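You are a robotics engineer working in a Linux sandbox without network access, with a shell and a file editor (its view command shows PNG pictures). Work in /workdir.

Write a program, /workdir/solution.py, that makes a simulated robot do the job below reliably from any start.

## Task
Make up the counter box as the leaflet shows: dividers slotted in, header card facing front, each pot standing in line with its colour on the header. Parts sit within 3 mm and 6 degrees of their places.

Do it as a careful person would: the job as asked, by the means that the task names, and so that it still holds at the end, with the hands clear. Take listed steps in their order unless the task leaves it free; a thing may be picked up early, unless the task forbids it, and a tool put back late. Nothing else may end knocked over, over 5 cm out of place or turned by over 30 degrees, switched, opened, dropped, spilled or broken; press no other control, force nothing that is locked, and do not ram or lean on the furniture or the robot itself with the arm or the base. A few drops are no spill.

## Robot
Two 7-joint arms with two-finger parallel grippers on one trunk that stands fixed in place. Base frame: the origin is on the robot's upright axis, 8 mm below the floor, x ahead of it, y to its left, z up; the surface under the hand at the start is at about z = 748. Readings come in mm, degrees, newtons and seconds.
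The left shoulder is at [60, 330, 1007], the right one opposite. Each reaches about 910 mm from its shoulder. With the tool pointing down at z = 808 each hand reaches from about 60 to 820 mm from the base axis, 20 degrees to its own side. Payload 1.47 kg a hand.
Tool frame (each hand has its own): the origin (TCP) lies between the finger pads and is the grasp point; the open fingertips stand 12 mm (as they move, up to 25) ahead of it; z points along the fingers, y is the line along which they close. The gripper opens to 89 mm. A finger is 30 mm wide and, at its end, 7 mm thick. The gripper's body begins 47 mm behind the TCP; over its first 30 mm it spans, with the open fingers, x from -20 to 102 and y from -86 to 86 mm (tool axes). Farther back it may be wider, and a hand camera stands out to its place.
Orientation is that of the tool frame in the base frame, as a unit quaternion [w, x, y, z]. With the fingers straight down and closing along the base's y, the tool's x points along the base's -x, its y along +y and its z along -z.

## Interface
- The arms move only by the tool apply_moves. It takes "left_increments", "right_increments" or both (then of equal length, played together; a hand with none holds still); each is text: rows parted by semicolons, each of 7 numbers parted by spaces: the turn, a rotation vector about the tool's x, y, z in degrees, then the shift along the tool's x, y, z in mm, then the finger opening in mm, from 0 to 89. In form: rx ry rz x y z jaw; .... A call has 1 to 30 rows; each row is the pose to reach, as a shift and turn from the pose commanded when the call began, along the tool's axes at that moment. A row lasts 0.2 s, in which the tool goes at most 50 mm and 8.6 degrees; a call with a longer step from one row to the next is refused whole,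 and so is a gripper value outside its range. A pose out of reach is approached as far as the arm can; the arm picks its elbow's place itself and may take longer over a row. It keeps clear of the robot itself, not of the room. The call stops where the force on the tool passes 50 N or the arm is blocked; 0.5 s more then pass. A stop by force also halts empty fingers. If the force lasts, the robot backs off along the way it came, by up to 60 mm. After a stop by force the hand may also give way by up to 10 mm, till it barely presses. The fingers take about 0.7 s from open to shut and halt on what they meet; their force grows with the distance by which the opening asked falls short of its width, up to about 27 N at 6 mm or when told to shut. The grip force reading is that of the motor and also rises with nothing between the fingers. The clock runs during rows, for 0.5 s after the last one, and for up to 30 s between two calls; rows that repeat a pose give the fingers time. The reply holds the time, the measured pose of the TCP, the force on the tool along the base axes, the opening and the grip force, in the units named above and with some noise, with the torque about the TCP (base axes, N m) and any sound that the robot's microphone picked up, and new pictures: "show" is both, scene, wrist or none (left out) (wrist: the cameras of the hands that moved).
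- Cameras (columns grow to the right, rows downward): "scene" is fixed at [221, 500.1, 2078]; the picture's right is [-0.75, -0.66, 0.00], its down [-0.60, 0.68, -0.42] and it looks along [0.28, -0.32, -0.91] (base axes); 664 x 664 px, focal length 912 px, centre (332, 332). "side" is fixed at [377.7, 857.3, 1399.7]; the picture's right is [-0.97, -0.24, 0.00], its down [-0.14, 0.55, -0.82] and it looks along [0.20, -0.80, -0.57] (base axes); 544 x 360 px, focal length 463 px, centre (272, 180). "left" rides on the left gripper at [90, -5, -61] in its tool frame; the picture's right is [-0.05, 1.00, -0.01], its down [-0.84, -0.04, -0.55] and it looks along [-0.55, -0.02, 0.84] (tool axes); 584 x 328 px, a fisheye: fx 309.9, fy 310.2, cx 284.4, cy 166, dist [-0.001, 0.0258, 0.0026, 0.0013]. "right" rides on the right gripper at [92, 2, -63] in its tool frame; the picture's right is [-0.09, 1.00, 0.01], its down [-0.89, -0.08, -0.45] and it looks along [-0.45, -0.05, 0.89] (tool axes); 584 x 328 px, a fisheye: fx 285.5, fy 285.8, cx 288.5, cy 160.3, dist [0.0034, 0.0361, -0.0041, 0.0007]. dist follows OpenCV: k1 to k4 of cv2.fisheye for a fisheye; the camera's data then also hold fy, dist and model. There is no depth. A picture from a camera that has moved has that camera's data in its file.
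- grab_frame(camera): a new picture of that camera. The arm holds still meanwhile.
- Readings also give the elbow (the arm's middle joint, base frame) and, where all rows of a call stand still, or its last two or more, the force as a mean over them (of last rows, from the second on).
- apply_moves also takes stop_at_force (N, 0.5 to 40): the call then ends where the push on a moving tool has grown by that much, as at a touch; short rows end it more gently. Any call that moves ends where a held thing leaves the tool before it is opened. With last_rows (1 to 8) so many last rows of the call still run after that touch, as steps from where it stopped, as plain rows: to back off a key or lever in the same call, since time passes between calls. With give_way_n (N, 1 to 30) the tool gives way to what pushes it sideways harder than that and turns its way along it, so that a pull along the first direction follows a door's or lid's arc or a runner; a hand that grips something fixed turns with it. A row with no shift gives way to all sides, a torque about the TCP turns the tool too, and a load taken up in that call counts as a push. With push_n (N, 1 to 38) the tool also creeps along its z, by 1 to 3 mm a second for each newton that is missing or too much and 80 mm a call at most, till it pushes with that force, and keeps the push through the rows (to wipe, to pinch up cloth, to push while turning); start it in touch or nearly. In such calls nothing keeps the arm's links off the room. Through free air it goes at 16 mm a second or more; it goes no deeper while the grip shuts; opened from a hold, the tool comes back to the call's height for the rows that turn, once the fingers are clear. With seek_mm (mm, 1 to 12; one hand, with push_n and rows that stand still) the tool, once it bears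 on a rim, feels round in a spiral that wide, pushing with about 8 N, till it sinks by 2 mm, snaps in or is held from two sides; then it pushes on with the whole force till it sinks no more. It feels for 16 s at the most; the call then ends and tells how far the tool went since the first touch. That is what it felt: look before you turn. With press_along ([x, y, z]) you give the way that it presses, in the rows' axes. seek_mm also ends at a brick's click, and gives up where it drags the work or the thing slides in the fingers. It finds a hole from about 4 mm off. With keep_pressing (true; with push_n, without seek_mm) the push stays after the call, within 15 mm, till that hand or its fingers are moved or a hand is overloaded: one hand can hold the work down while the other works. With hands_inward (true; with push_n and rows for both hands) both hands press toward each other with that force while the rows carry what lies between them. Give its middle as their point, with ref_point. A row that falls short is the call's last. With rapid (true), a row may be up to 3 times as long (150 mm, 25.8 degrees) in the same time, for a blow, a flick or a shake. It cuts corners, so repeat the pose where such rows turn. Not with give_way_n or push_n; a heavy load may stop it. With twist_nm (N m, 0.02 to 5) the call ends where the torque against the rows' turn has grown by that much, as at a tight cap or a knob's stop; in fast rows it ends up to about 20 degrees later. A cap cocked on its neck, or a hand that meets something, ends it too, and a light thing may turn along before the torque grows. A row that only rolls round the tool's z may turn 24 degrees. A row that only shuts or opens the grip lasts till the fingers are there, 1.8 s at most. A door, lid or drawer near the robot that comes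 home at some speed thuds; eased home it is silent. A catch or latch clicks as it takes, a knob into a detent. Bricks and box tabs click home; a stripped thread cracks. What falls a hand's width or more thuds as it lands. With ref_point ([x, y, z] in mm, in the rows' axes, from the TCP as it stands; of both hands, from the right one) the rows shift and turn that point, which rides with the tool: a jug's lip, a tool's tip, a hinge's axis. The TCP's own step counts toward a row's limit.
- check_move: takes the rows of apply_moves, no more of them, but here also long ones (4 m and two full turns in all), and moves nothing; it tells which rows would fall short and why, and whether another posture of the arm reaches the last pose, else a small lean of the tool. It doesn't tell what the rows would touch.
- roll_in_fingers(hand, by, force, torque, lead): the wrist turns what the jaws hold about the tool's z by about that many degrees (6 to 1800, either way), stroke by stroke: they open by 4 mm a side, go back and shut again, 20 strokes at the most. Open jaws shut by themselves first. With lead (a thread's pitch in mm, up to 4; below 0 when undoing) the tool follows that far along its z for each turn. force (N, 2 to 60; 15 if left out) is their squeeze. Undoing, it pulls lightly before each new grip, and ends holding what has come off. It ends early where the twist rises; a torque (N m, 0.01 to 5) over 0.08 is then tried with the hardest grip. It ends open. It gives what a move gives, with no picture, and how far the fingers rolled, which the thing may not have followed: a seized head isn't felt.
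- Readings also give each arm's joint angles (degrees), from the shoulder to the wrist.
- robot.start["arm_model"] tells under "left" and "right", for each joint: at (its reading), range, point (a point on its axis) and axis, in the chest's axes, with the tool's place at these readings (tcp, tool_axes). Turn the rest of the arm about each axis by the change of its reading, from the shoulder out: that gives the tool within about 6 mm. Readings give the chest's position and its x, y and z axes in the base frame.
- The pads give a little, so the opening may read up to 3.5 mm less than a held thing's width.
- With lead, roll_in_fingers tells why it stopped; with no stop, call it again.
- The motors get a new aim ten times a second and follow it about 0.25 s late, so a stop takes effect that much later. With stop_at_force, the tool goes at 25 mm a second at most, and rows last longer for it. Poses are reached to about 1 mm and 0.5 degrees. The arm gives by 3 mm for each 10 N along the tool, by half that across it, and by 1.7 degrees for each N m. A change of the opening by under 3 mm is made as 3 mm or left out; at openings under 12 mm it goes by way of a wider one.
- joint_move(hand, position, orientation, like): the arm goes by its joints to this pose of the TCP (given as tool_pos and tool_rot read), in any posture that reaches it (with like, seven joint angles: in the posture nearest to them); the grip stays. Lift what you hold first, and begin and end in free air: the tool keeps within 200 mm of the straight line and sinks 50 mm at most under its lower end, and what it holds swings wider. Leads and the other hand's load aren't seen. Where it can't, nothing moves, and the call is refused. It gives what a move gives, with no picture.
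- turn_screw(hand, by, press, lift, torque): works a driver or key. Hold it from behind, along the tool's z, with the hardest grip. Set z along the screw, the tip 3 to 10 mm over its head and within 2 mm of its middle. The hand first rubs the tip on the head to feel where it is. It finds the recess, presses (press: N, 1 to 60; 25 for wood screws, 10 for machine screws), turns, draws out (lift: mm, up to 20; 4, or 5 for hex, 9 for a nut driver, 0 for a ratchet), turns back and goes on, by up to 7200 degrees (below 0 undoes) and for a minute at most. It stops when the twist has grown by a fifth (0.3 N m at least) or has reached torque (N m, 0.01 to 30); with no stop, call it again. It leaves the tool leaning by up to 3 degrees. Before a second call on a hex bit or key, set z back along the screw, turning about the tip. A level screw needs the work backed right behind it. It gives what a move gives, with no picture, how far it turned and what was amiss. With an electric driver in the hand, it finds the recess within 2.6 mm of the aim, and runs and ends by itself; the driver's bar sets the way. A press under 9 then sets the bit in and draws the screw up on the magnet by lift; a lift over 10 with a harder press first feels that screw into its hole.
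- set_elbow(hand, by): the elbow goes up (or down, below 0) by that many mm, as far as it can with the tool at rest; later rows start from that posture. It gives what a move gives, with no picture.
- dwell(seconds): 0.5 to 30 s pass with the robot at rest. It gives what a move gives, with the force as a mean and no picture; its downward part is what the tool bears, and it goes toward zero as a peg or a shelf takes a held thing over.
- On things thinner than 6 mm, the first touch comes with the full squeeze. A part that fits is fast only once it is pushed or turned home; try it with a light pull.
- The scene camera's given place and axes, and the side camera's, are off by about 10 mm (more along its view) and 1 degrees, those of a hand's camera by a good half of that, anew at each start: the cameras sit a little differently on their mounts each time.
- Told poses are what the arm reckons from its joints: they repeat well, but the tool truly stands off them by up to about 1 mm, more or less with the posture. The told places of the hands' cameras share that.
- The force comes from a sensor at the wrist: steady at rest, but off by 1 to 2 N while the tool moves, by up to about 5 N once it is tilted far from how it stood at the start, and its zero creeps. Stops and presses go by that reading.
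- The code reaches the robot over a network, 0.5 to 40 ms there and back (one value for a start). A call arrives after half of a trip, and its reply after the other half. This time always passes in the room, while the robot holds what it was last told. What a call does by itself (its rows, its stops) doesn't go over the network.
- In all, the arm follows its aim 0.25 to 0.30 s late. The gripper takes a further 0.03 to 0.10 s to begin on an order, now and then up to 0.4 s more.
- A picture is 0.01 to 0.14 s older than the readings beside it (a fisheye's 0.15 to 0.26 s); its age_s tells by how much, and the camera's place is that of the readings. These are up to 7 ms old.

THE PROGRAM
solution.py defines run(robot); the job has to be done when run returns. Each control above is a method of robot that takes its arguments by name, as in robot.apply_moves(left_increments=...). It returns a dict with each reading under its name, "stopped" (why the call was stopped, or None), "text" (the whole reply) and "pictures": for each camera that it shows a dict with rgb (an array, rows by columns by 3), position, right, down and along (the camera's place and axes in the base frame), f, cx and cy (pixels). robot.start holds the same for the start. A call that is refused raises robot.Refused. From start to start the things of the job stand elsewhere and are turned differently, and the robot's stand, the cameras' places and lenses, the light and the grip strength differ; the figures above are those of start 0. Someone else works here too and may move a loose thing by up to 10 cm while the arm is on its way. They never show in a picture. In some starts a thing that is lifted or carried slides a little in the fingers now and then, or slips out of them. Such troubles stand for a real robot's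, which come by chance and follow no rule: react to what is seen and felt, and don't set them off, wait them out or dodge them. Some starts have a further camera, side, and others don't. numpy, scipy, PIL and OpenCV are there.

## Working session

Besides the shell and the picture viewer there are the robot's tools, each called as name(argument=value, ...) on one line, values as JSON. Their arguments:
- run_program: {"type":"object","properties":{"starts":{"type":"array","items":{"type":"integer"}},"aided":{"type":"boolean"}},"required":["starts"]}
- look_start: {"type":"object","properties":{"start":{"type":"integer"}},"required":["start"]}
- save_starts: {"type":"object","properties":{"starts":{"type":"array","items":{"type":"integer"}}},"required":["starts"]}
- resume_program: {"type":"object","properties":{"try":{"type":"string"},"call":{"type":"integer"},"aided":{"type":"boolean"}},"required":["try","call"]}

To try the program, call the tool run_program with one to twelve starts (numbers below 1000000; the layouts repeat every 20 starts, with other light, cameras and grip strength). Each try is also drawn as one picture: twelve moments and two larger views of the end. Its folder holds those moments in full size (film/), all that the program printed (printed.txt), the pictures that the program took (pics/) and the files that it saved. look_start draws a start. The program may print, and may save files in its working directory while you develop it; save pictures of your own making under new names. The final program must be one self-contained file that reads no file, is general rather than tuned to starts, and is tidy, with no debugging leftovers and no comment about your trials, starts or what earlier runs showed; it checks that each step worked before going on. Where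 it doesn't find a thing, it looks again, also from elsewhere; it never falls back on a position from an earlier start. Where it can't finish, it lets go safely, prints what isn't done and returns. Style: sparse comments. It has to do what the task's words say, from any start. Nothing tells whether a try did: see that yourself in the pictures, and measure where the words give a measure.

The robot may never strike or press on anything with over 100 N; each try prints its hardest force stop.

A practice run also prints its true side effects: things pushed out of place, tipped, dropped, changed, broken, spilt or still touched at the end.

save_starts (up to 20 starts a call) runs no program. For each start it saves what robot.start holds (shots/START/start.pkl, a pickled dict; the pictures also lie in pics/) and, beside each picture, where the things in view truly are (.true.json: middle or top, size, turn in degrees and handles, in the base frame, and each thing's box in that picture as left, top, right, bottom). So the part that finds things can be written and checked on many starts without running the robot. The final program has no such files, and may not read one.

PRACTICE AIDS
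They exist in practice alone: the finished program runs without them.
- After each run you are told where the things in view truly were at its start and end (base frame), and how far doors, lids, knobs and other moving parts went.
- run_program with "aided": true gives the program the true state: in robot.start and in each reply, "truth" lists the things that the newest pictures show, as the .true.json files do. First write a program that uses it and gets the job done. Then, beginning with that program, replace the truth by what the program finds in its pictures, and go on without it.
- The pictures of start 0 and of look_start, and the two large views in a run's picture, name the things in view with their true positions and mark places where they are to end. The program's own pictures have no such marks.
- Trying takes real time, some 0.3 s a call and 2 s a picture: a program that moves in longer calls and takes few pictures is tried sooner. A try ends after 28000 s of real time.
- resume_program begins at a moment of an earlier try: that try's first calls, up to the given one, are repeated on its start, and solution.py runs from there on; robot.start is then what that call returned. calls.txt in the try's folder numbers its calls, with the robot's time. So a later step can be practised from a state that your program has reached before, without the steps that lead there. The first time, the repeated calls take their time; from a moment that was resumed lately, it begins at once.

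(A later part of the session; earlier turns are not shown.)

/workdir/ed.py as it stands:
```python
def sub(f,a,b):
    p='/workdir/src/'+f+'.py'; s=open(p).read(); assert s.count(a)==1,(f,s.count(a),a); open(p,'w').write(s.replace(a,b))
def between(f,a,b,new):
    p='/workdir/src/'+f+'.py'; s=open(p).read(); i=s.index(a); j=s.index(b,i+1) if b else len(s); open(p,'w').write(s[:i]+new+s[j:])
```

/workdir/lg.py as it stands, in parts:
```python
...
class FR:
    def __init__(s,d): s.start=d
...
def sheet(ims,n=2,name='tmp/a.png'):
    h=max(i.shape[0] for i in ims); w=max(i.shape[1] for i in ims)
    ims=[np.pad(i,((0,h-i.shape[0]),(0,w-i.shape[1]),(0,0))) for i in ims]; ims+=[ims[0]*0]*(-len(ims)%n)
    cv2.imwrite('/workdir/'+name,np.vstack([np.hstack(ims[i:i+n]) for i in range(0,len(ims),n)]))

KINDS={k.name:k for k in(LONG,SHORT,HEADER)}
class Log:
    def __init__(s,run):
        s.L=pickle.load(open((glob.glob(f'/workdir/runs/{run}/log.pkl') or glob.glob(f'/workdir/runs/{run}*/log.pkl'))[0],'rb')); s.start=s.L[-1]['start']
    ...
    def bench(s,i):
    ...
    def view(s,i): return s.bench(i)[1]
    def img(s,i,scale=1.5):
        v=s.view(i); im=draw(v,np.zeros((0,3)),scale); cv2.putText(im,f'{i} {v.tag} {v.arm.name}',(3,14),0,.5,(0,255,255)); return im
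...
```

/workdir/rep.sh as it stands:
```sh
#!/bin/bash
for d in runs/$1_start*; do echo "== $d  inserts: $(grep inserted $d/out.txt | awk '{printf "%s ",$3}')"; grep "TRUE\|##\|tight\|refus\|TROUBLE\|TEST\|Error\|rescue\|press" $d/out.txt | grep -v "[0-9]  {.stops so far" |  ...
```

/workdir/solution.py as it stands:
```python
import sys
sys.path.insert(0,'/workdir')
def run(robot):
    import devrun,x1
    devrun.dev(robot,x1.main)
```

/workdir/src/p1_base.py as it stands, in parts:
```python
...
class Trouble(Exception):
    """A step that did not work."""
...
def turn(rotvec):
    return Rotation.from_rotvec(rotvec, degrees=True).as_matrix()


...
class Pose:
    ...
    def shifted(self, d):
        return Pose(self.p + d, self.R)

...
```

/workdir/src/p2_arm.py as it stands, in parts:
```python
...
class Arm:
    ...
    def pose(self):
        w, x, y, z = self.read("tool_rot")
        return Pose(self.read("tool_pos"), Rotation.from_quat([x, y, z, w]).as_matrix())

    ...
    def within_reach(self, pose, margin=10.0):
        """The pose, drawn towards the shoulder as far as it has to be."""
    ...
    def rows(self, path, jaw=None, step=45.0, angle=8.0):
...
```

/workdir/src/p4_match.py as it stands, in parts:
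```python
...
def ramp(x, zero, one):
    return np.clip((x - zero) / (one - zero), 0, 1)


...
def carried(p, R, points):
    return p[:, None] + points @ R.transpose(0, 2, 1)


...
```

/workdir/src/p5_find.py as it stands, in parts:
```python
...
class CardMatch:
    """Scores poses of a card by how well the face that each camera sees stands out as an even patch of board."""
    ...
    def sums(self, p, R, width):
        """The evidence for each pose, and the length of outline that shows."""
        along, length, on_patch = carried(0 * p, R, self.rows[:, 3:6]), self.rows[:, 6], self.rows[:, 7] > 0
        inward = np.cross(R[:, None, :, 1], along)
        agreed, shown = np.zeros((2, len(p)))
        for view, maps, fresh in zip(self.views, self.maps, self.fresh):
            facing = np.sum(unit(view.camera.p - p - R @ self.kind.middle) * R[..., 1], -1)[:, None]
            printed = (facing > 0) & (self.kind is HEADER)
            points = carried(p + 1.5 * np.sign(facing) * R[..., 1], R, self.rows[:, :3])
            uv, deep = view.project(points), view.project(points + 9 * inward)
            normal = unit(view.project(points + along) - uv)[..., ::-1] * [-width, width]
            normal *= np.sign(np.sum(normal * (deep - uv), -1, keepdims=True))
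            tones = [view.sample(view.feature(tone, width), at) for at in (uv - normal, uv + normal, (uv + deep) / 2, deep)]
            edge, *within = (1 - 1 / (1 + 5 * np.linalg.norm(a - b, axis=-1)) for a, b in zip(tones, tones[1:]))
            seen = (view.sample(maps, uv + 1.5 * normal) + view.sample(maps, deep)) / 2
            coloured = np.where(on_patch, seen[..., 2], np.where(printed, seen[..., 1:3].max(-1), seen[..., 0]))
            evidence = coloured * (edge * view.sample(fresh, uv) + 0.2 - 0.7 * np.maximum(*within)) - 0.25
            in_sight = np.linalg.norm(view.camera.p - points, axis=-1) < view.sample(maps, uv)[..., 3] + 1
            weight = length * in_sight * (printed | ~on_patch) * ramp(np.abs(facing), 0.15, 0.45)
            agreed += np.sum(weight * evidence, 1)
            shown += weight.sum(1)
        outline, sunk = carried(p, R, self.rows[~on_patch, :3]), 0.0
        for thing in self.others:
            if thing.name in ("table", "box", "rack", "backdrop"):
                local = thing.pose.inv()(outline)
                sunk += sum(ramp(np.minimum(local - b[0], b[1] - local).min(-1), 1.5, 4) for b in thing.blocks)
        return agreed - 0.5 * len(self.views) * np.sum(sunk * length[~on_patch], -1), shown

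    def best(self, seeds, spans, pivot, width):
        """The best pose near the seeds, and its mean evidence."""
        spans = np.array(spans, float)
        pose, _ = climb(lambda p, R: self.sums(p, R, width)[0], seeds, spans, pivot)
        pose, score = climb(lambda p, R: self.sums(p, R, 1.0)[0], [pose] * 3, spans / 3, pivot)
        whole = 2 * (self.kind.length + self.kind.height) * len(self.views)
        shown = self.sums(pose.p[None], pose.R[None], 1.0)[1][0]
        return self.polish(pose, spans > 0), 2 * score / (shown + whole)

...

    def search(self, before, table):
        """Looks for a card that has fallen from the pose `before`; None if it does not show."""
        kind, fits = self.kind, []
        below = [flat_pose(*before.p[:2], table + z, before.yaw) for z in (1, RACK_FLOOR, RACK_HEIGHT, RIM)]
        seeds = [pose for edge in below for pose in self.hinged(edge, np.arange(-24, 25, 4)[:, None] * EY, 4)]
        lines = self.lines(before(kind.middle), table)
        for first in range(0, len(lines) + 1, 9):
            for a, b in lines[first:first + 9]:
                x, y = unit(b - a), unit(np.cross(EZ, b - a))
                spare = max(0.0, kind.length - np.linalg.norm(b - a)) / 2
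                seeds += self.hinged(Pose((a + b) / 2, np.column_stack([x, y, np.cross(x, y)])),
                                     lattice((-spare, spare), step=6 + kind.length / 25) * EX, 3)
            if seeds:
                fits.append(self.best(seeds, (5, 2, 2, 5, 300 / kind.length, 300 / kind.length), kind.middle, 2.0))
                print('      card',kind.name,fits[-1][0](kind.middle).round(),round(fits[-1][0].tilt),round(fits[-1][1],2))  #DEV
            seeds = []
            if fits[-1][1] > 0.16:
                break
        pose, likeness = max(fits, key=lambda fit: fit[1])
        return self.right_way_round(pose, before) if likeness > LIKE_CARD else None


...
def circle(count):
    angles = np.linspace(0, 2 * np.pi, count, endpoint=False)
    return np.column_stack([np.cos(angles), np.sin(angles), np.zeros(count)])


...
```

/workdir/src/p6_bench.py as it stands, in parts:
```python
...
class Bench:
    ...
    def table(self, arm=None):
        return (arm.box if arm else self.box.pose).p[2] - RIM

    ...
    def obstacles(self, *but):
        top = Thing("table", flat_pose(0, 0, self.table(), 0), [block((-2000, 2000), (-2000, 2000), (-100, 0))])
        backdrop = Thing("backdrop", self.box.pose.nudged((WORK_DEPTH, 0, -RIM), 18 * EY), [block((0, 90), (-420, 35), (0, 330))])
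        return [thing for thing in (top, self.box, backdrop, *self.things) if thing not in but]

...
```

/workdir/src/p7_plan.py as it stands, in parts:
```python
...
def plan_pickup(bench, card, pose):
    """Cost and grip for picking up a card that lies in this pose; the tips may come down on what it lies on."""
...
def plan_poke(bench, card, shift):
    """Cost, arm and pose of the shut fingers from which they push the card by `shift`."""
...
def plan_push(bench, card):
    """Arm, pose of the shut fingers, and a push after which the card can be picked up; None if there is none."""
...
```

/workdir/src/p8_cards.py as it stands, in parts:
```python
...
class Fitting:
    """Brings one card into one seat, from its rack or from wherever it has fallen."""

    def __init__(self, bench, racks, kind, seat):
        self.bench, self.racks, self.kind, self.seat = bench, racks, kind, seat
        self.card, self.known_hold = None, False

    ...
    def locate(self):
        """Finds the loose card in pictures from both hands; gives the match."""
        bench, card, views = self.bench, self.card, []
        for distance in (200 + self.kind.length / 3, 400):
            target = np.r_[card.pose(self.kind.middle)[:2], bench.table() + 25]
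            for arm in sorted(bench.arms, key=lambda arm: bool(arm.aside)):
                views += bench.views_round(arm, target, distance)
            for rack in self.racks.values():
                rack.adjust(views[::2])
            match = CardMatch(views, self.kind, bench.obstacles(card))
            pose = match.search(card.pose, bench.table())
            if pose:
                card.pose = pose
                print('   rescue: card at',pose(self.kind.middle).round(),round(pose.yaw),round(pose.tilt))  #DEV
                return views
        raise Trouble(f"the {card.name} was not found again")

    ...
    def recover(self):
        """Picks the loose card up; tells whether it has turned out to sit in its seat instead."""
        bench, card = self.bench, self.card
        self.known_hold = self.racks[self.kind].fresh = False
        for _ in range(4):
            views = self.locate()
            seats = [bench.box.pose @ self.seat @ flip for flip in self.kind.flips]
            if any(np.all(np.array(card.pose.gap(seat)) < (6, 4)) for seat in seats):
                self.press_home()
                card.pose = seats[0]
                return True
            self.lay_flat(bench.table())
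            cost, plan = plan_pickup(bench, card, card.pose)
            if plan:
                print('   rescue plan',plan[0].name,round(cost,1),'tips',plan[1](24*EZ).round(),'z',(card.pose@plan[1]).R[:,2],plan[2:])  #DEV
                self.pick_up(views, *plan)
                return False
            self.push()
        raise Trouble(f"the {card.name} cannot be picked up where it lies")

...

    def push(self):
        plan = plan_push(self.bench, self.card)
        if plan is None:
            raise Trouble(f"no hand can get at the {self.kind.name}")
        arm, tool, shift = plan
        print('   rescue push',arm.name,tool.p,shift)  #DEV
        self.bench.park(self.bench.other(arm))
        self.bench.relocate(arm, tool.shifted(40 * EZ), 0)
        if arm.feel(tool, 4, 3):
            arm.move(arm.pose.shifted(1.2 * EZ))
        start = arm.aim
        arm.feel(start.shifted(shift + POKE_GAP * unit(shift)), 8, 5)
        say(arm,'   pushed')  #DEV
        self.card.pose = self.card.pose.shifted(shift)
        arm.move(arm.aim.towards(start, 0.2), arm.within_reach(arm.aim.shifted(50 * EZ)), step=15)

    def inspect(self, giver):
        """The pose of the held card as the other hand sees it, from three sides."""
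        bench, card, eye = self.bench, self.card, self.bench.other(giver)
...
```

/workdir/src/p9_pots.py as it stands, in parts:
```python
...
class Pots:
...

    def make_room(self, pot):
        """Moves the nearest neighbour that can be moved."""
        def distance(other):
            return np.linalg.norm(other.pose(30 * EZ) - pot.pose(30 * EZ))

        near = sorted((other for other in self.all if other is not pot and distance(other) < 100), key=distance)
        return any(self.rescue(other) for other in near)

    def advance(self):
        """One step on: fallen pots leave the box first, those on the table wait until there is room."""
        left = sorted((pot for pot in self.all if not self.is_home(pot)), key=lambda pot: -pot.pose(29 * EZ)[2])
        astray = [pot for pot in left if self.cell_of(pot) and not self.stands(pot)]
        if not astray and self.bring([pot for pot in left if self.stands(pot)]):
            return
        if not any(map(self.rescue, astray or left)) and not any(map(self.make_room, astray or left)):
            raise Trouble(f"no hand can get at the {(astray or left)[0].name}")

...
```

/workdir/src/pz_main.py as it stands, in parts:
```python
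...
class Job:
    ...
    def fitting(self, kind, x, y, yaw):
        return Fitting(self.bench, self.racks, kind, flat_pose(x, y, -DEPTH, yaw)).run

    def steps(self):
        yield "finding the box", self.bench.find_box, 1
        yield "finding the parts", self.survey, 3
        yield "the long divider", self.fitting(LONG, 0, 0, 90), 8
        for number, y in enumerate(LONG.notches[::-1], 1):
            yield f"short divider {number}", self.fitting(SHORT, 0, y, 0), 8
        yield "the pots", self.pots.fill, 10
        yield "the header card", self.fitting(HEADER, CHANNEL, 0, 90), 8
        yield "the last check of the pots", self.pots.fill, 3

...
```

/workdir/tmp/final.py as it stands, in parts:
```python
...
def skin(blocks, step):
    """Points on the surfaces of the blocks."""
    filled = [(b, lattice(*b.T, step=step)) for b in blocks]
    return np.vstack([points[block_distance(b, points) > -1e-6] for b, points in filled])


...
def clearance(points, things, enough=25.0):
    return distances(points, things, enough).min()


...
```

```bash
cd /workdir && ./rep.sh 023 130 | grep -v "TRUE hold\|slipped out\|TEST drop" | sed 's/long divider/L/' | awk '!s[$0]++' | head -90; grep -h "Stopped\|made up" runs/023*/out.txt | cut -c1-60
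```

```text
== runs/023_start124  inserts: 0.4 
TRUE new L [ 712. -141.  756.] yaw 79.0 tilt 124 [737.0, 775.0] in box [ 97. -32. -31.]
rescue: card at [ 712. -142.  755.] 79 124
rescue plan right 8.7 tips [-125.    6.   19.] z [ 0.57  0.02 -0.82] (0, 50, 38.0)
## call 173 269.9 row 16 (left hand): the held thing left the tool
TRUE new L [602. -77. 773.] yaw -74.0 tilt 103 [744.0, 802.0] in box [-17.  24. -14.]
rescue: card at [603. -77. 773.] -74 104
rescue plan right 3.8 tips [22.  9. 19.] z [-0.28  0.1  -0.95] (0, 50, 38.0)
== runs/023_start128  inserts: 
TRUE new L [702. -64. 755.] yaw 85.0 tilt 69 [746.0, 763.0] in box [ 89. -28. -41.]
rescue: card at [702. -64. 754.] 85 68
TROUBLE no hand can get at the L
rescue: card at [702. -63. 754.] 85 68
rescue: card at [702. -64. 754.] 85 69
rescue: card at [702. -63. 755.] 85 68
rescue: card at [702. -64. 755.] 85 68
== runs/023_start129  inserts: 33.1 14.0 
TRUE new L [703.  -9. 770.] yaw 93.0 tilt 64 [747.0, 793.0] in box [ 82.  20. -27.]
rescue: card at [704. -10. 770.] 94 61
TEST force push
rescue push right [ 722.31 -158.1   775.96] [-2.61 39.91  0.  ]
TRUE new L [701.  31. 757.] yaw 93.0 tilt 65 [747.0, 766.0] in box [ 83.  60. -40.]
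rescue: card at [702.  30. 756.] 95 55
rescue plan left 5.9 tips [116.   3.  27.] z [ 0.42  0.03 -0.91] (30, 26, 3)
pressed -1.2 l t 361.6 F [-0.1, 0.7, 5.6] gap 0.0 slack 35 [25, 55, 17, 60, -12, 62, -46] 
pressed -1.1 l t 367.9 F [-2.4, 1.3, 8.5] gap 0.0 slack 82 [17, 43, 16, 80, -13, 57, -50] 
== runs/023_start130  inserts: 0.2 
TRUE new L [ 758. -150.  769.] yaw 78.0 tilt 90 [768.0, 771.0] in box [144.  12. -27.]
rescue: card at [ 757. -150.  769.] 78 93
rescue plan right 5.1 tips [-37.  -3.  19.] z [ 0.03  0.34 -0.94] (0, 50, 38.0)
== runs/023_start132  inserts: -0.0 
TRUE new L [684. -18. 765.] yaw 91.0 tilt 66 [746.0, 783.0] in box [ 90.  -8. -31.]
rescue: card at [684. -18. 765.] 91 63
rescue push left [680.66 135.44 771.67] [  0.75 -39.99   0.  ]
TRUE new L [681. -62. 767.] yaw 91.0 tilt 81 [759.0, 775.0] in box [ 85. -52. -29.]
rescue: card at [681. -62. 767.] 91 78
rescue plan right 6.3 tips [-110.   -9.   19.] z [ 0.21 -0.02 -0.98] (0, 50, 38.0)
== runs/023_start133  inserts: 
TRUE new L [ 703. -142.  767.] yaw 87.0 tilt 7 [740.0, 793.0] in box [ 80.  -1. -22.]
swing refused it found no way there; nothing moved
TROUBLE the L was not found again
== runs/023_start134  inserts: 0.5 
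TRUE new L [ 796. -254.  767.] yaw 91.0 tilt 90 [765.0, 768.0] in box [177. -14. -27.]
rescue: card at [ 796. -253.  768.] 91 91
rescue plan right 9.2 tips [124. -13.  22.] z [ 0.24  0.   -0.97] (-15, 50, 38.0)
== runs/023_start135  inserts: 0.6 
TRUE new L [710. -29. 759.] yaw 87.0 tilt 40 [744.0, 775.0] in box [ 87.  -1. -34.]
rescue: card at [710. -29. 759.] 87 46
rescue plan right 7.0 tips [-80.   1.  30.] z [-0.15  0.72 -0.68] (-30, 26, 3)
The counter box is made up.
Stopped: no hand can get at the long divider. Not done: the 
The counter box is made up.
The counter box is made up.
The counter box is made up.
Stopped: the long divider was not found again. Not done: the
The counter box is made up.
The counter box is made up.
```

```bash
cd /workdir && grep "card long" runs/023_start133/out.txt | head -12; cat > t36.py <<'E'
from lg import *
L=Log('023_start128'); b=L.bench(40)[0]; c=[t for t in b.things if t.kind is LONG][0]
points, things = c.pose(skin(c.blocks, 8)), b.obstacles(c)[1:]
print([(t.name,round(float(clearance(points,[t])),1)) for t in things if clearance(points,[t])<25])
for way, far in itertools.product(circle(4) @ turn(c.pose.yaw * EZ).T, (20, 40, 60, 90,120)):
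    cl=min((round(float(clearance(points+far*way,[t])),1),t.name) for t in things)
    print((way*far).round(),cl,*([round(plan_poke(b,c,far*way)[0],1),round(plan_pickup(b,c,c.pose.shifted(far*way))[0],1)] if cl[0]>-5 else []))
M=Log('023_start133')
sheet([L.img(i,1) for i in(30,31,35)]+[M.img(i,1) for i in range(30,36)],3)
E
python t36.py
```

```text
      card long divider [ 702. -126.  768.] 177 0.06
      card long divider [ 575. -119.  771.] 5 0.06
      card long divider [ 702. -125.  768.] 3 0.05
      card long divider [ 575. -119.  772.] 5 0.04
      card long divider [ 702. -130.  767.] 177 0.05
      card long divider [ 701. -129.  770.] 175 0.03
      card long divider [ 702. -132.  767.] 177 0.05
      card long divider [ 574. -149.  784.] 10 0.01
      card long divider [ 702. -130.  767.] 177 0.06
      card long divider [ 592. -111.  757.] 44 0.06
      card long divider [ 572. -126.  769.] 9 0.05
      card long divider [ 578. -102.  774.] 9 0.03
[('box', 4.9), ('rack', 20.4)]
[ 2. 20.  0.] (4.9, 'box') 1.4 inf
[ 4. 40.  0.] (-1.1, 'purple pot') 1.5 inf
[ 6. 60.  0.] (-3.2, 'purple pot') 1.8 inf
[ 8. 90.  0.] (-3.0, 'purple pot') 1.8 inf
[ 11. 119.   0.] (-2.9, 'purple pot') 1.8 inf
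[-20.   2.   0.] (-7.2, 'box')
[-40.   4.   0.] (-3.9, 'box') inf 6.2
[-60.   6.   0.] (-3.1, 'box') inf inf
[-90.   8.   0.] (-3.1, 'box') inf inf
[-119.   11.    0.] (-3.1, 'box') inf inf
[ -2. -20.   0.] (4.9, 'box') inf 8.9
[ -4. -40.   0.] (-0.7, 'rack') inf 8.0
[ -6. -60.   0.] (-0.7, 'rack') inf 9.3
[ -8. -90.   0.] (-0.7, 'rack') inf 8.6
[ -11. -119.    0.] (-1.8, 'rack') inf 8.5
[20. -2.  0.] (0.4, 'rack') inf 9.4
[40. -4.  0.] (-5.5, 'rack')
[60. -6.  0.] (-8.7, 'rack')
[90. -8.  0.] (-5.9, 'rack')
[119. -11.   0.] (-3.9, 'backdrop') inf inf
```

View /workdir/tmp/a.png

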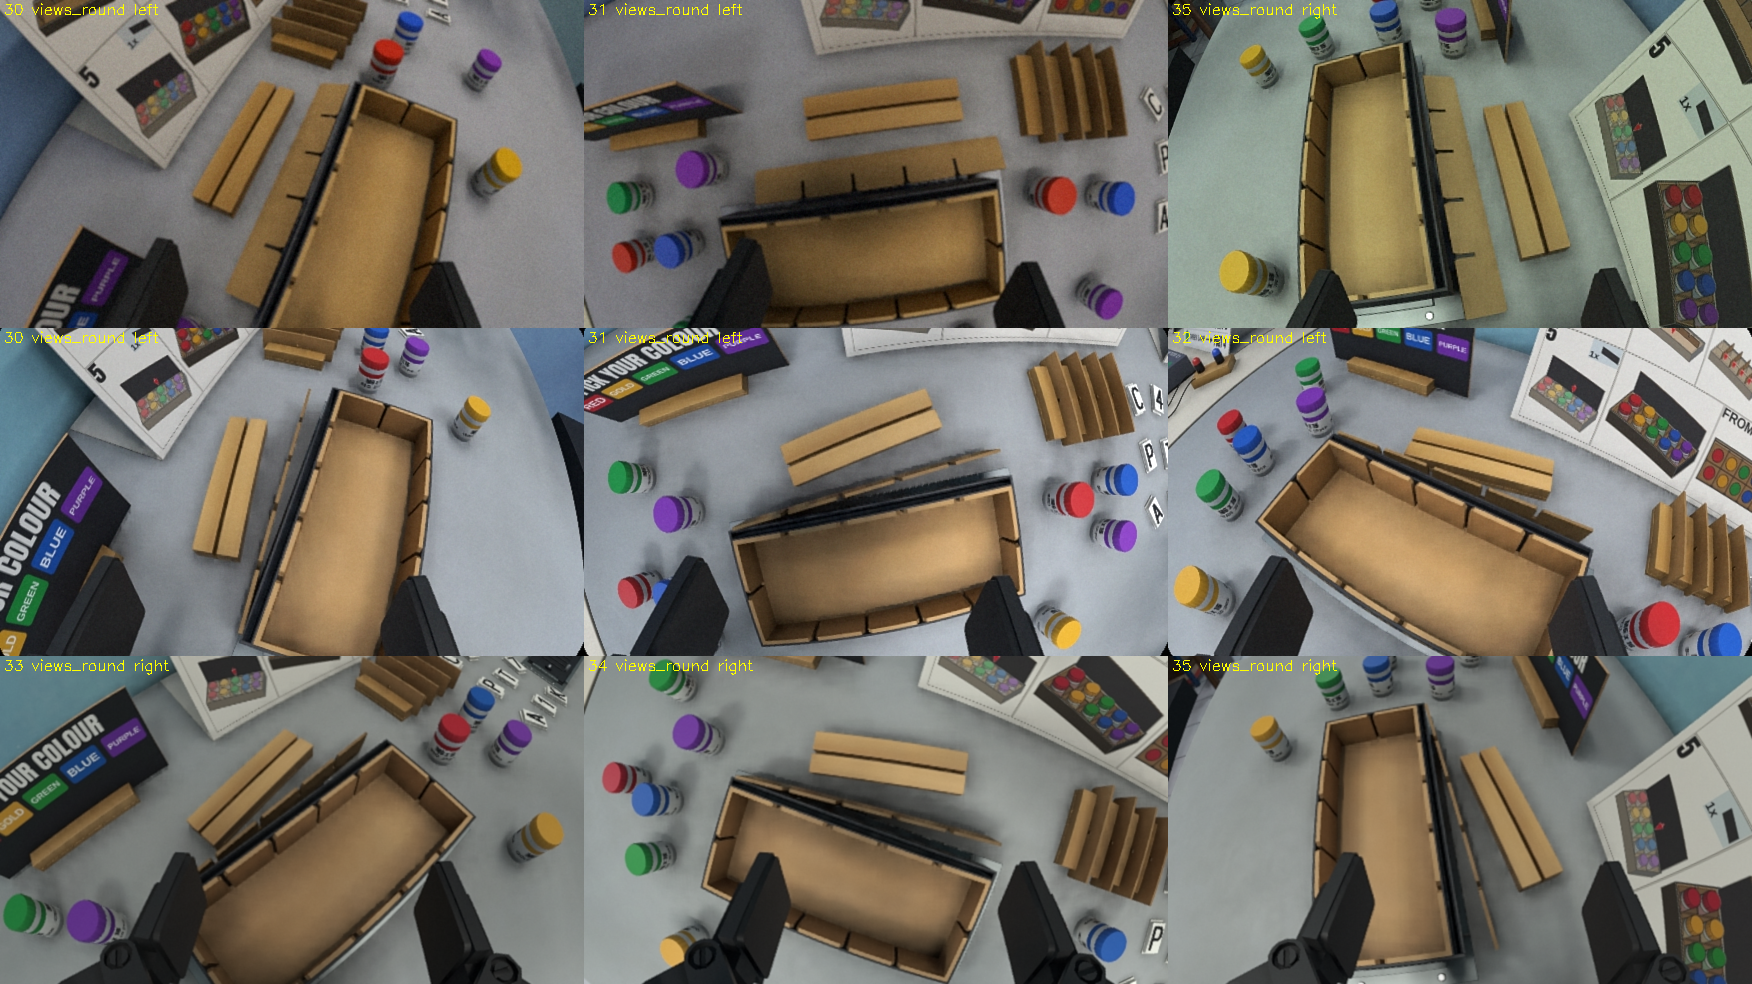

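```bash
cd /workdir && python - <<'E'
from ed import *
between('p5_find',"        outline, sunk = carried(p, R, self.rows[~on_patch, :3]), 0.0","    def best(self",'''        sunk = self.sunk(carried(p, R, self.rows[~on_patch, :3]))
        return agreed - len(self.views) * sunk @ length[~on_patch], shown

    def sunk(self, points):
        """One for points that lie deep in something solid; the box has its slots."""
        total = np.zeros(points.shape[:-1])
        for thing in self.others:
            if thing.name in ("table", "box", "rack", "backdrop"):
                local = thing.pose.inv()(points)
                depth = np.max([np.minimum(local - b[0], b[1] - local).min(-1) for b in thing.blocks], axis=0)
                if thing.blocks is BOX:
                    depth *= np.abs(local[..., [0, 0, 1, 1, 1, 1]] - (0, CHANNEL, *LONG.notches)).min(-1) > 2.5
                total += ramp(depth, 1.5, 4) * (1 if thing.blocks is BOX else 0.5)
        return total

''')
sub('p5_find',"def search(self, before, table):","def search(self, before, table, least):")
sub('p5_find',"if likeness > LIKE_CARD else None","if likeness > least else None")
sub('p8_cards',"for distance in (200 + self.kind.length / 3, 400):","for distance, least in ((200 + self.kind.length / 3, LIKE_CARD), (400, LIKE_CARD / 2)):")
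sub('p8_cards',"""            match = CardMatch(views, self.kind, bench.obstacles(card))
            pose = match.search(card.pose, bench.table())
""","""            pose = CardMatch(views, self.kind, bench.obstacles(card)).search(card.pose, bench.table(), least)
""")
sub('p8_cards','from both hands; gives the match.','from both hands; gives the pictures.')
sub('p8_cards',"""    def __init__(self, bench, racks, kind, seat):
        self.bench, self.racks, self.kind, self.seat = bench, racks, kind, seat
""","""    def __init__(self, bench, racks, pots, kind, seat):
        self.bench, self.racks, self.pots, self.kind, self.seat = bench, racks, pots, kind, seat
""")
sub('p8_cards',"""            self.push()
""","""            if not self.push() and not self.pots.make_room(card):
                raise Trouble(f"no hand can get at the {card.name}")
""")
sub('p8_cards',"""    def push(self):
        plan = plan_push(self.bench, self.card)
        if plan is None:
            raise Trouble(f"no hand can get at the {self.kind.name}")
""","""    def push(self):
        \"\"\"Pushes the card to where the fingers can get round it; False if there is no way.\"\"\"
        plan = plan_push(self.bench, self.card)
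        if plan is None:
            return False
""")
sub('p8_cards',"""arm.within_reach(arm.aim.shifted(50 * EZ)), step=15)

    def inspect""","""arm.within_reach(arm.aim.shifted(50 * EZ)), step=15)
        return True

    def inspect""")
between('p9_pots',"    def make_room(self, pot):","    def advance(",'''    def make_room(self, thing):
        """Moves the pot nearest to the thing that can be moved."""
        def distance(pot):
            return clearance(pot.pose([30 * EZ]), [thing], 100)

        return any(map(self.rescue, sorted((pot for pot in self.all if pot is not thing and distance(pot) < 80), key=distance)))

''')
sub('pz_main',"Fitting(self.bench, self.racks, kind,","Fitting(self.bench, self.racks, self.pots, kind,")
E
cat > t38.py <<'E'
"""card searches of the logged rescues, against the truth"""
from lg import *
import re,io,contextlib
for d in sorted(glob.glob(f'runs/{sys.argv[1]}/log.pkl')):
    run=d.split('/')[1]; L=Log(run); tags=''.join({'overview':'o','views_round':'v'}.get(p['tag'],'.') for p in L.L[:-1])
    for m in list(re.finditer('(?<=o)(v{12}|v{6})(?=vvvo|[^ov]|$)',tags))[:2]:
      for n in range(6,m.end()-m.start()+1,6):
        ids=list(range(m.start(),m.start()+n)); b=L.bench(ids[0])[0]; V=[L.view(i) for i in ids]
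        T=[t for v in V for t in v.truth if t['name'] in KINDS and t['tilt']>4]
        if not T or np.ptp([t['centre'] for t in T],axis=0).max()>3: continue
        T=T[0]; k=KINDS[T['name']]; card=max([t for t in b.things if t.kind is k],key=lambda t:t.pose.p[2]); s=io.StringIO(); t0=time.time()
        with contextlib.redirect_stdout(s): P=CardMatch(V,k,b.obstacles(card)).search(card.pose,b.table(),.035)
        print(run,n,k.name,P and ((P(k.middle)-T['centre']).round(),round(P.tilt)),T['tilt'],[l.split()[-1] for l in s.getvalue().splitlines() if 'card' in l],'%.0f s'%(time.time()-t0))
E
(timeout 560 python t38.py '023*' > tmp/o1.txt 2>&1 &  timeout 560 python t38.py '022*' > tmp/o2.txt 2>&1; wait); cat tmp/o1.txt tmp/o2.txt
```

```text
023_start124 6 long divider (array([ 0., -1., -1.]), 124) 124 ['0.22'] 5 s
023_start124 6 long divider (array([ 1., -1., -0.]), 104) 103 ['0.22'] 4 s
023_start128 6 long divider (array([ 0.,  0., -1.]), 68) 69 ['0.35'] 4 s
023_start128 6 long divider (array([ 0.,  1., -1.]), 68) 69 ['0.35'] 5 s
023_start129 6 long divider (array([ 1., -0., -0.]), 61) 64 ['0.15', '0.15', '0.0', '0.15'] 10 s
023_start130 6 long divider (array([-1., -1.,  0.]), 93) 90 ['0.18'] 5 s
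023_start132 6 long divider (array([-0.,  0., -0.]), 63) 66 ['0.1', '0.17'] 6 s
023_start133 6 long divider (array([-128.,   23.,    4.]), 5) 7 ['0.06', '0.06', '0.05', '0.05'] 10 s
023_start133 12 long divider (array([-1., 17.,  1.]), 177) 7 ['0.05', '0.03', '0.04', '-0.02'] 21 s
023_start133 6 long divider (array([-111.,   31.,  -11.]), 44) 7 ['0.06', '0.06', '0.03', '0.03'] 10 s
023_start133 12 long divider (array([-1., 14., -2.]), 180) 7 ['0.05', '0.05', '0.04', '-0.02'] 22 s
023_start134 6 long divider (array([-0.,  1.,  1.]), 91) 90 ['0.18'] 4 s
023_start135 6 long divider (array([ 0.,  0., -0.]), 46) 40 ['0.14', '0.14', '0.14', '0.01'] 9 s
022_start111 6 long divider (array([ 0., -0.,  0.]), 129) 127 ['0.28'] 5 s
022_start122 6 long divider (array([0., 0., 0.]), 96) 95 ['0.3'] 4 s
022_start122 6 long divider (array([ 0., -0.,  1.]), 90) 90 ['0.23'] 5 s
022_start123 6 long divider (array([ 1.,  0., -0.]), 87) 89 ['0.35'] 5 s
022_start123 6 long divider (array([ 0.,  1., -0.]), 87) 90 ['0.37'] 4 s
022_start124 6 long divider (array([ 1., -1., -1.]), 15) 16 ['0.13', '0.06', '0.11', '0.04'] 10 s
022_start124 6 long divider (array([ 0., -1.,  1.]), 29) 27 ['0.14', '0.09', '0.01', '0.01'] 10 s
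022_start126 6 long divider (array([ 1., -1.,  0.]), 90) 90 ['0.19'] 4 s
022_start126 6 header card (array([ 1., -0., -0.]), 101) 101 ['0.31'] 8 s
022_start128 6 long divider (array([-1.,  1.,  2.]), 27) 25 ['0.18'] 4 s
022_start128 6 long divider (array([-0.,  0.,  1.]), 25) 25 ['0.2'] 4 s
```

```bash
cd /workdir && ls && wc -l src/*.py && cat build.py && cat tmp/x1.json
```

```text
__pycache__
build.py
dev.py
devrun.py
ed.py
exp.py
fit0.py
fit1.py
g.py
g2.py
lg.py
mont.py
pics
rep.sh
runs
score.py
shots
solution.py
src
st.py
start0
t1.py
t10.py
t11.py
t12.py
t13.py
t14.py
t15.py
t16.py
t17.py
t18.py
t19.py
t2.py
t20.py
t21.py
t22.py
t23.py
t24.py
t25.py
t26.py
t27.py
t28.py
t29.py
t3.py
t30.py
t31.py
t32.py
t33.py
t34.py
t35.py
t36.py
t37.py
t38.py
t4.py
t5.py
t6.py
t7.py
t8.py
t9.py
tmp
v.py
x1.py
    99 src/p1_base.py
   201 src/p2_arm.py
   153 src/p2b_shapes.py
    98 src/p3_view.py
   302 src/p4_match.py
   399 src/p5_find.py
   229 src/p6_bench.py
   279 src/p7_plan.py
   346 src/p8_cards.py
   202 src/p9_pots.py
    82 src/pz_main.py
  2390 total
import glob,sys
t=''.join(l for f in sorted(glob.glob('/workdir/src/p*.py')) for l in open(f) if not l.rstrip().endswith('#DEV'))
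out=sys.argv[1] if len(sys.argv)>1 else '/workdir/solution.py'
open(out,'w').write(t); compile(t,out,'exec'); print(out,t.count('\n'),'lines; long:',sum(len(l)>120 for l in t.split('\n')))
{"plan":{"long":[1],"far":0.1,"push":0.4},"skip":["short","pots","header"]}
```

```bash
cd /workdir && cat src/p1_base.py src/p2_arm.py
```

```text
"""Make up the counter box: long divider, four short dividers, ten pots, header card."""
import copy
import itertools
from contextlib import suppress
from dataclasses import dataclass, replace
from functools import lru_cache, partial

import cv2
import numpy as np
from scipy.optimize import least_squares, linear_sum_assignment
from scipy.spatial.transform import Rotation

EX, EY, EZ = np.eye(3)
OTHER = {"left": "right", "right": "left"}


class Trouble(Exception):
    """A step that did not work."""


class Dropped(Trouble):
    def __init__(self, thing, pose):
        super().__init__(f"the {thing.name} slipped out of the fingers")
        self.thing, thing.pose = thing, pose


# ---------------------------------------------------------------- geometry

def turn(rotvec):
    return Rotation.from_rotvec(rotvec, degrees=True).as_matrix()


def rotvec(R):
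    return Rotation.from_matrix(R).as_rotvec(degrees=True)


def unit(v):
    return v / np.maximum(np.linalg.norm(v, axis=-1, keepdims=True), 1e-9)


def heading(v):
    return np.degrees(np.arctan2(v[1], v[0]))


def wrap(angle, period=360.0):
    return (angle + period / 2) % period - period / 2


class Pose:
    def __init__(self, p=(0, 0, 0), R=np.eye(3)):
        self.p, self.R = np.array(p, float), np.array(R, float)

    def __matmul__(self, other):
        return Pose(self.p + self.R @ other.p, self.R @ other.R)

    def __call__(self, points):
        return np.asarray(points, float) @ self.R.T + self.p

    def inv(self):
        return Pose(-self.R.T @ self.p, self.R.T)

    def shifted(self, d):
        return Pose(self.p + d, self.R)

    def nudged(self, shift, rot=(0, 0, 0)):
        return self @ Pose(shift, turn(rot))

    def towards(self, other, t):
        return Pose(self.p + t * (other.p - self.p), self.R @ turn(t * rotvec(self.R.T @ other.R)))

    def gap(self, other):
        return np.linalg.norm(other.p - self.p), np.linalg.norm(rotvec(self.R.T @ other.R))

    @property
    def yaw(self):
        return heading(self.R[:, 0])

    @property
    def tilt(self):
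        return np.degrees(np.arccos(np.clip(self.R[2, 2], -1, 1)))


def flat_pose(x, y, z, yaw):
    return Pose((x, y, z), turn(yaw * EZ))


def tool_rot(yaw, lean=0.0):
    """Fingers down, the camera on the side `yaw`, the tips leaning that way by `lean`."""
    return turn(yaw * EZ) @ turn(-lean * EY) @ np.diag([1.0, -1.0, -1.0])


def tool_yaw(R):
    """The camera's side once the fingers are swung straight down."""
    return heading(R[:, 0] + R[2, 0] / (1.001 - R[2, 2]) * R[:, 2])


def tip_depth(jaw):
    """How far the fingertips stand ahead of the TCP; the fingers swing on links."""
    return np.sqrt(55.0 ** 2 - (jaw / 2 - 9.0) ** 2) - 30.0


# ---------------------------------------------------------------- arms

STRETCH = 648.9           # shoulder to wrist, arm straight
WRIST_BACK, WRIST_SIDE = 246.7, 76.0
OPEN = 89.0


def told_camera(picture):
    u, _, vt = np.linalg.svd(np.column_stack([picture[k] for k in ("right", "down", "along")]))
    return Pose(picture["position"], u @ vt)


class Arm:
    """Moves one hand through absolute poses and keeps track of the commanded one."""

    def __init__(self, robot, name):
        self.robot, self.name, self.reply = robot, name, robot.start
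        self.side = 1.0 if name == "left" else -1.0
        model = robot.start["arm_model"][name]
        self.shoulder = np.array(robot.start["chest position"]) + model["point"][0]
        self.roll_sense = np.sign(np.dot(model["axis"][6], model["tool_axes"][2]))
        self.swing_sense = np.sign(model["axis"][0][2])
        self.aim, self.jaw = self.pose, min(self.gap, OPEN)
        self.mount, self.box, self.board = np.zeros(6), None, None
        self.load, self.hold, self.width, self.aside = None, None, 0.0, False
        self.lens = self.pose.inv() @ told_camera(robot.start["pictures"][name])

    def read(self, key):
        return self.reply[f"{self.name}_{key}"]

    @property
    def pose(self):
        w, x, y, z = self.read("tool_rot")
        return Pose(self.read("tool_pos"), Rotation.from_quat([x, y, z, w]).as_matrix())

    @property
    def gap(self):
        return self.read("finger_gap")

    @property
    def force(self):
        return np.array(self.read("wrist_force"))

    def slack(self, pose):
        """Reach that is left over at this pose of the tool, in mm."""
        d = pose.p - self.shoulder
        along = d @ pose.R[:, 2]
        across = np.sqrt(max(d @ d - along ** 2, 0.0))
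        return STRETCH - np.hypot(along - WRIST_BACK, across - WRIST_SIDE)

    def wrist(self, pose):
        """Where the forearm ends."""
        z = pose.R[:, 2]
        out = pose.p - self.shoulder
        return pose.p - WRIST_BACK * z - WRIST_SIDE * unit(out - out @ z * z)

    def strain(self, *poses):
        """Grows as the arm nears its full stretch, a straight wrist or the wrist's stop; the wrist stays high."""
        worst = 0.0
        for pose in poses:
            slack, z = self.slack(pose), pose.R[:, 2]
            wrist = pose.p - WRIST_BACK * z - self.shoulder
            rolled = abs(wrap(tool_yaw(pose.R) - heading(wrist)))
            if slack < 8 or rolled > 135 or self.wrist(pose)[2] < self.box.p[2] + 75:
                return np.inf
            bend = 35 + 0.1 * max(0, 300 - slack) - np.degrees(np.arcsin(z @ unit(wrist * [1, 1, 0])))
            worst = max(worst, max(0, 40 - slack) / 15 + max(0, 15 - bend) / 10 + max(0, rolled - 60) / 50)
        return worst

    @property
    def awkward(self):
        joints = self.read("joint angles")
        return abs(joints[2]) > 50 or abs(joints[4]) > 100 or joints[5] < 0

    @property
    def hand(self):
        return Thing("hand", self.pose, BODY + finger_blocks(self.gap))

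    @property
    def pinch(self):
        """Where the fingertips are, in the frame of the load."""
        return self.hold.inv()(tip_depth(self.width) * EZ)

    def square_up(self):
        """A card that is held by its faces lies midway between the fingers."""
        if self.width < 6:
            normal, pinch = self.hold.R[:, 1], self.pinch * [1, 0, 1]
            R = Rotation.align_vectors([EY * np.sign(normal[1])], [normal])[0].as_matrix() @ self.hold.R
            self.hold = Pose(tip_depth(self.width) * EZ - R @ pinch, R)

    def within_reach(self, pose, margin=10.0):
        """The pose, drawn towards the shoulder as far as it has to be."""
        inward = unit((self.shoulder - pose.p) * [1, 1, 0])
        for _ in range(80):
            if self.slack(pose) >= margin:
                break
            pose = pose.shifted(4 * inward)
        return pose

    def bearing(self, point):
        return heading(point - self.shoulder)

    def eye_pose(self, target, yaw, tilt, distance):
        """The tool pose whose camera looks at `target`, `tilt` degrees from straight down towards `yaw`."""
        along = self.lens.R[:, 2]
        R = tool_rot(yaw, tilt + np.degrees(np.arctan2(-along[0], along[2])))
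        return Pose(target - R @ (distance * along + self.lens.p), R)

    def play(self, rows, **options):
        """Runs (pose, jaw) rows; returns why they were stopped, if they were."""
        for first in range(0, len(rows), 30):
            part, back = rows[first:first + 30], self.aim.inv()
            steps = [(back @ pose, jaw) for pose, jaw in part]
            text = ";".join(" ".join(f"{v:.4f}" for v in (*rotvec(s.R), *s.p, jaw)) for s, jaw in steps)
            try:
                self.reply = self.robot.apply_moves(**{f"{self.name}_increments": text}, **options)
            except self.robot.Refused as refusal:
                raise Trouble(f"a move was refused: {refusal}") from None
            self.aim, self.jaw = part[-1]
            stopped = self.reply["stopped"] or next((k for k in self.reply if "out of reach" in k), None)
            if stopped:
                self.aim = self.pose
            if self.load and ("left the tool" in str(stopped) or self.gap < self.width / 2):
                lost, self.load = self.load, None
                raise Dropped(lost, self.pose @ self.hold)
            if stopped:
                return stopped
        return None

    def rows(self, path, jaw=None, step=45.0, angle=8.0):
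        jaw, here, rows = self.jaw if jaw is None else jaw, self.aim, []
        for goal in path:
            far, turned = here.gap(goal)
            count = max(1, int(np.ceil(max(far / step, turned / angle))))
            rows += [(here.towards(goal, k / count), jaw) for k in range(1, count + 1)]
            here = goal
        return rows

    def move(self, *path, jaw=None, step=45.0, angle=8.0, rest=0, **options):
        rows = self.rows(path, jaw, step, angle)
        return self.play(rows + rows[-1:] * rest, **options)

    def glide(self, path, jaw=None, rest=0):
        """Follows closely spaced poses, with as few rows as the step limits allow."""
        kept = [self.aim]
        for pose, following in zip(path, path[1:]):
            far, turned = kept[-1].gap(following)
            if far > 41 or turned > 8:
                kept.append(pose)
        return self.move(*kept[1:], path[-1], jaw=jaw, rest=rest)

    def swing(self, goal):
        """Goes by the joints, into a posture with the elbow up and the wrist untwisted."""
        bearing = self.bearing(goal.p - WRIST_BACK * goal.R[:, 2])
        rolled = wrap(tool_yaw(goal.R) - bearing)
        like = [self.swing_sense * bearing, 20, 0, 110, 0, 60, -self.roll_sense * rolled]
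        x, y, z, w = Rotation.from_matrix(goal.R).as_quat()
        try:
            self.reply = self.robot.joint_move(hand=self.name, position=goal.p.tolist(), orientation=[w, x, y, z],
                                               like=[float(v) for v in like])
        except self.robot.Refused as refusal:
            print('   swing refused',refusal)  #DEV
            return False
        self.aim = self.pose if self.reply["stopped"] else goal
        return not self.reply["stopped"]

    def centre_wrist(self):
        angle = -self.roll_sense * self.read("joint angles")[6]
        self.play([(self.aim.nudged((0, 0, 0), EZ * angle * k / 9), self.jaw) for k in range(1, 10)])

    def feel(self, goal, force, step):
        """Goes on until something pushes back; gives how far short of the goal that was."""
        stopped = self.move(goal, step=step, stop_at_force=force)
        return np.linalg.norm(goal.p - self.pose.p) if stopped else 0.0

    def set_jaw(self, jaw):
        return self.play([(self.aim, jaw)] * 2)

    def grip(self, thing, tool, width, askew=0.0):
        """Shuts the fingers; tells whether they hold something of that width."""
        self.set_jaw(0)
        if abs(self.gap - width) < 1.5 + width / 12 + askew and self.gap > width / 2:
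            self.load, self.hold, self.width = thing, tool.inv(), width
        return self.load is thing

    def release(self, place, jaw, back=45.0):
        self.load.pose, self.load = place, None
        self.set_jaw(jaw)
        self.move(self.within_reach(self.aim.nudged(-back * EZ)), step=15, rest=2)

    def settle(self, goal):
        """Takes out what the joints' friction leaves over."""
        for _ in range(4):
            now = self.pose
            far, turned = now.gap(goal)
            if far < 0.4 and turned < 0.2 or far > 5:
                break
            self.move(self.aim.towards(self.aim @ now.inv() @ goal, 0.6))
        self.aim = goal
```

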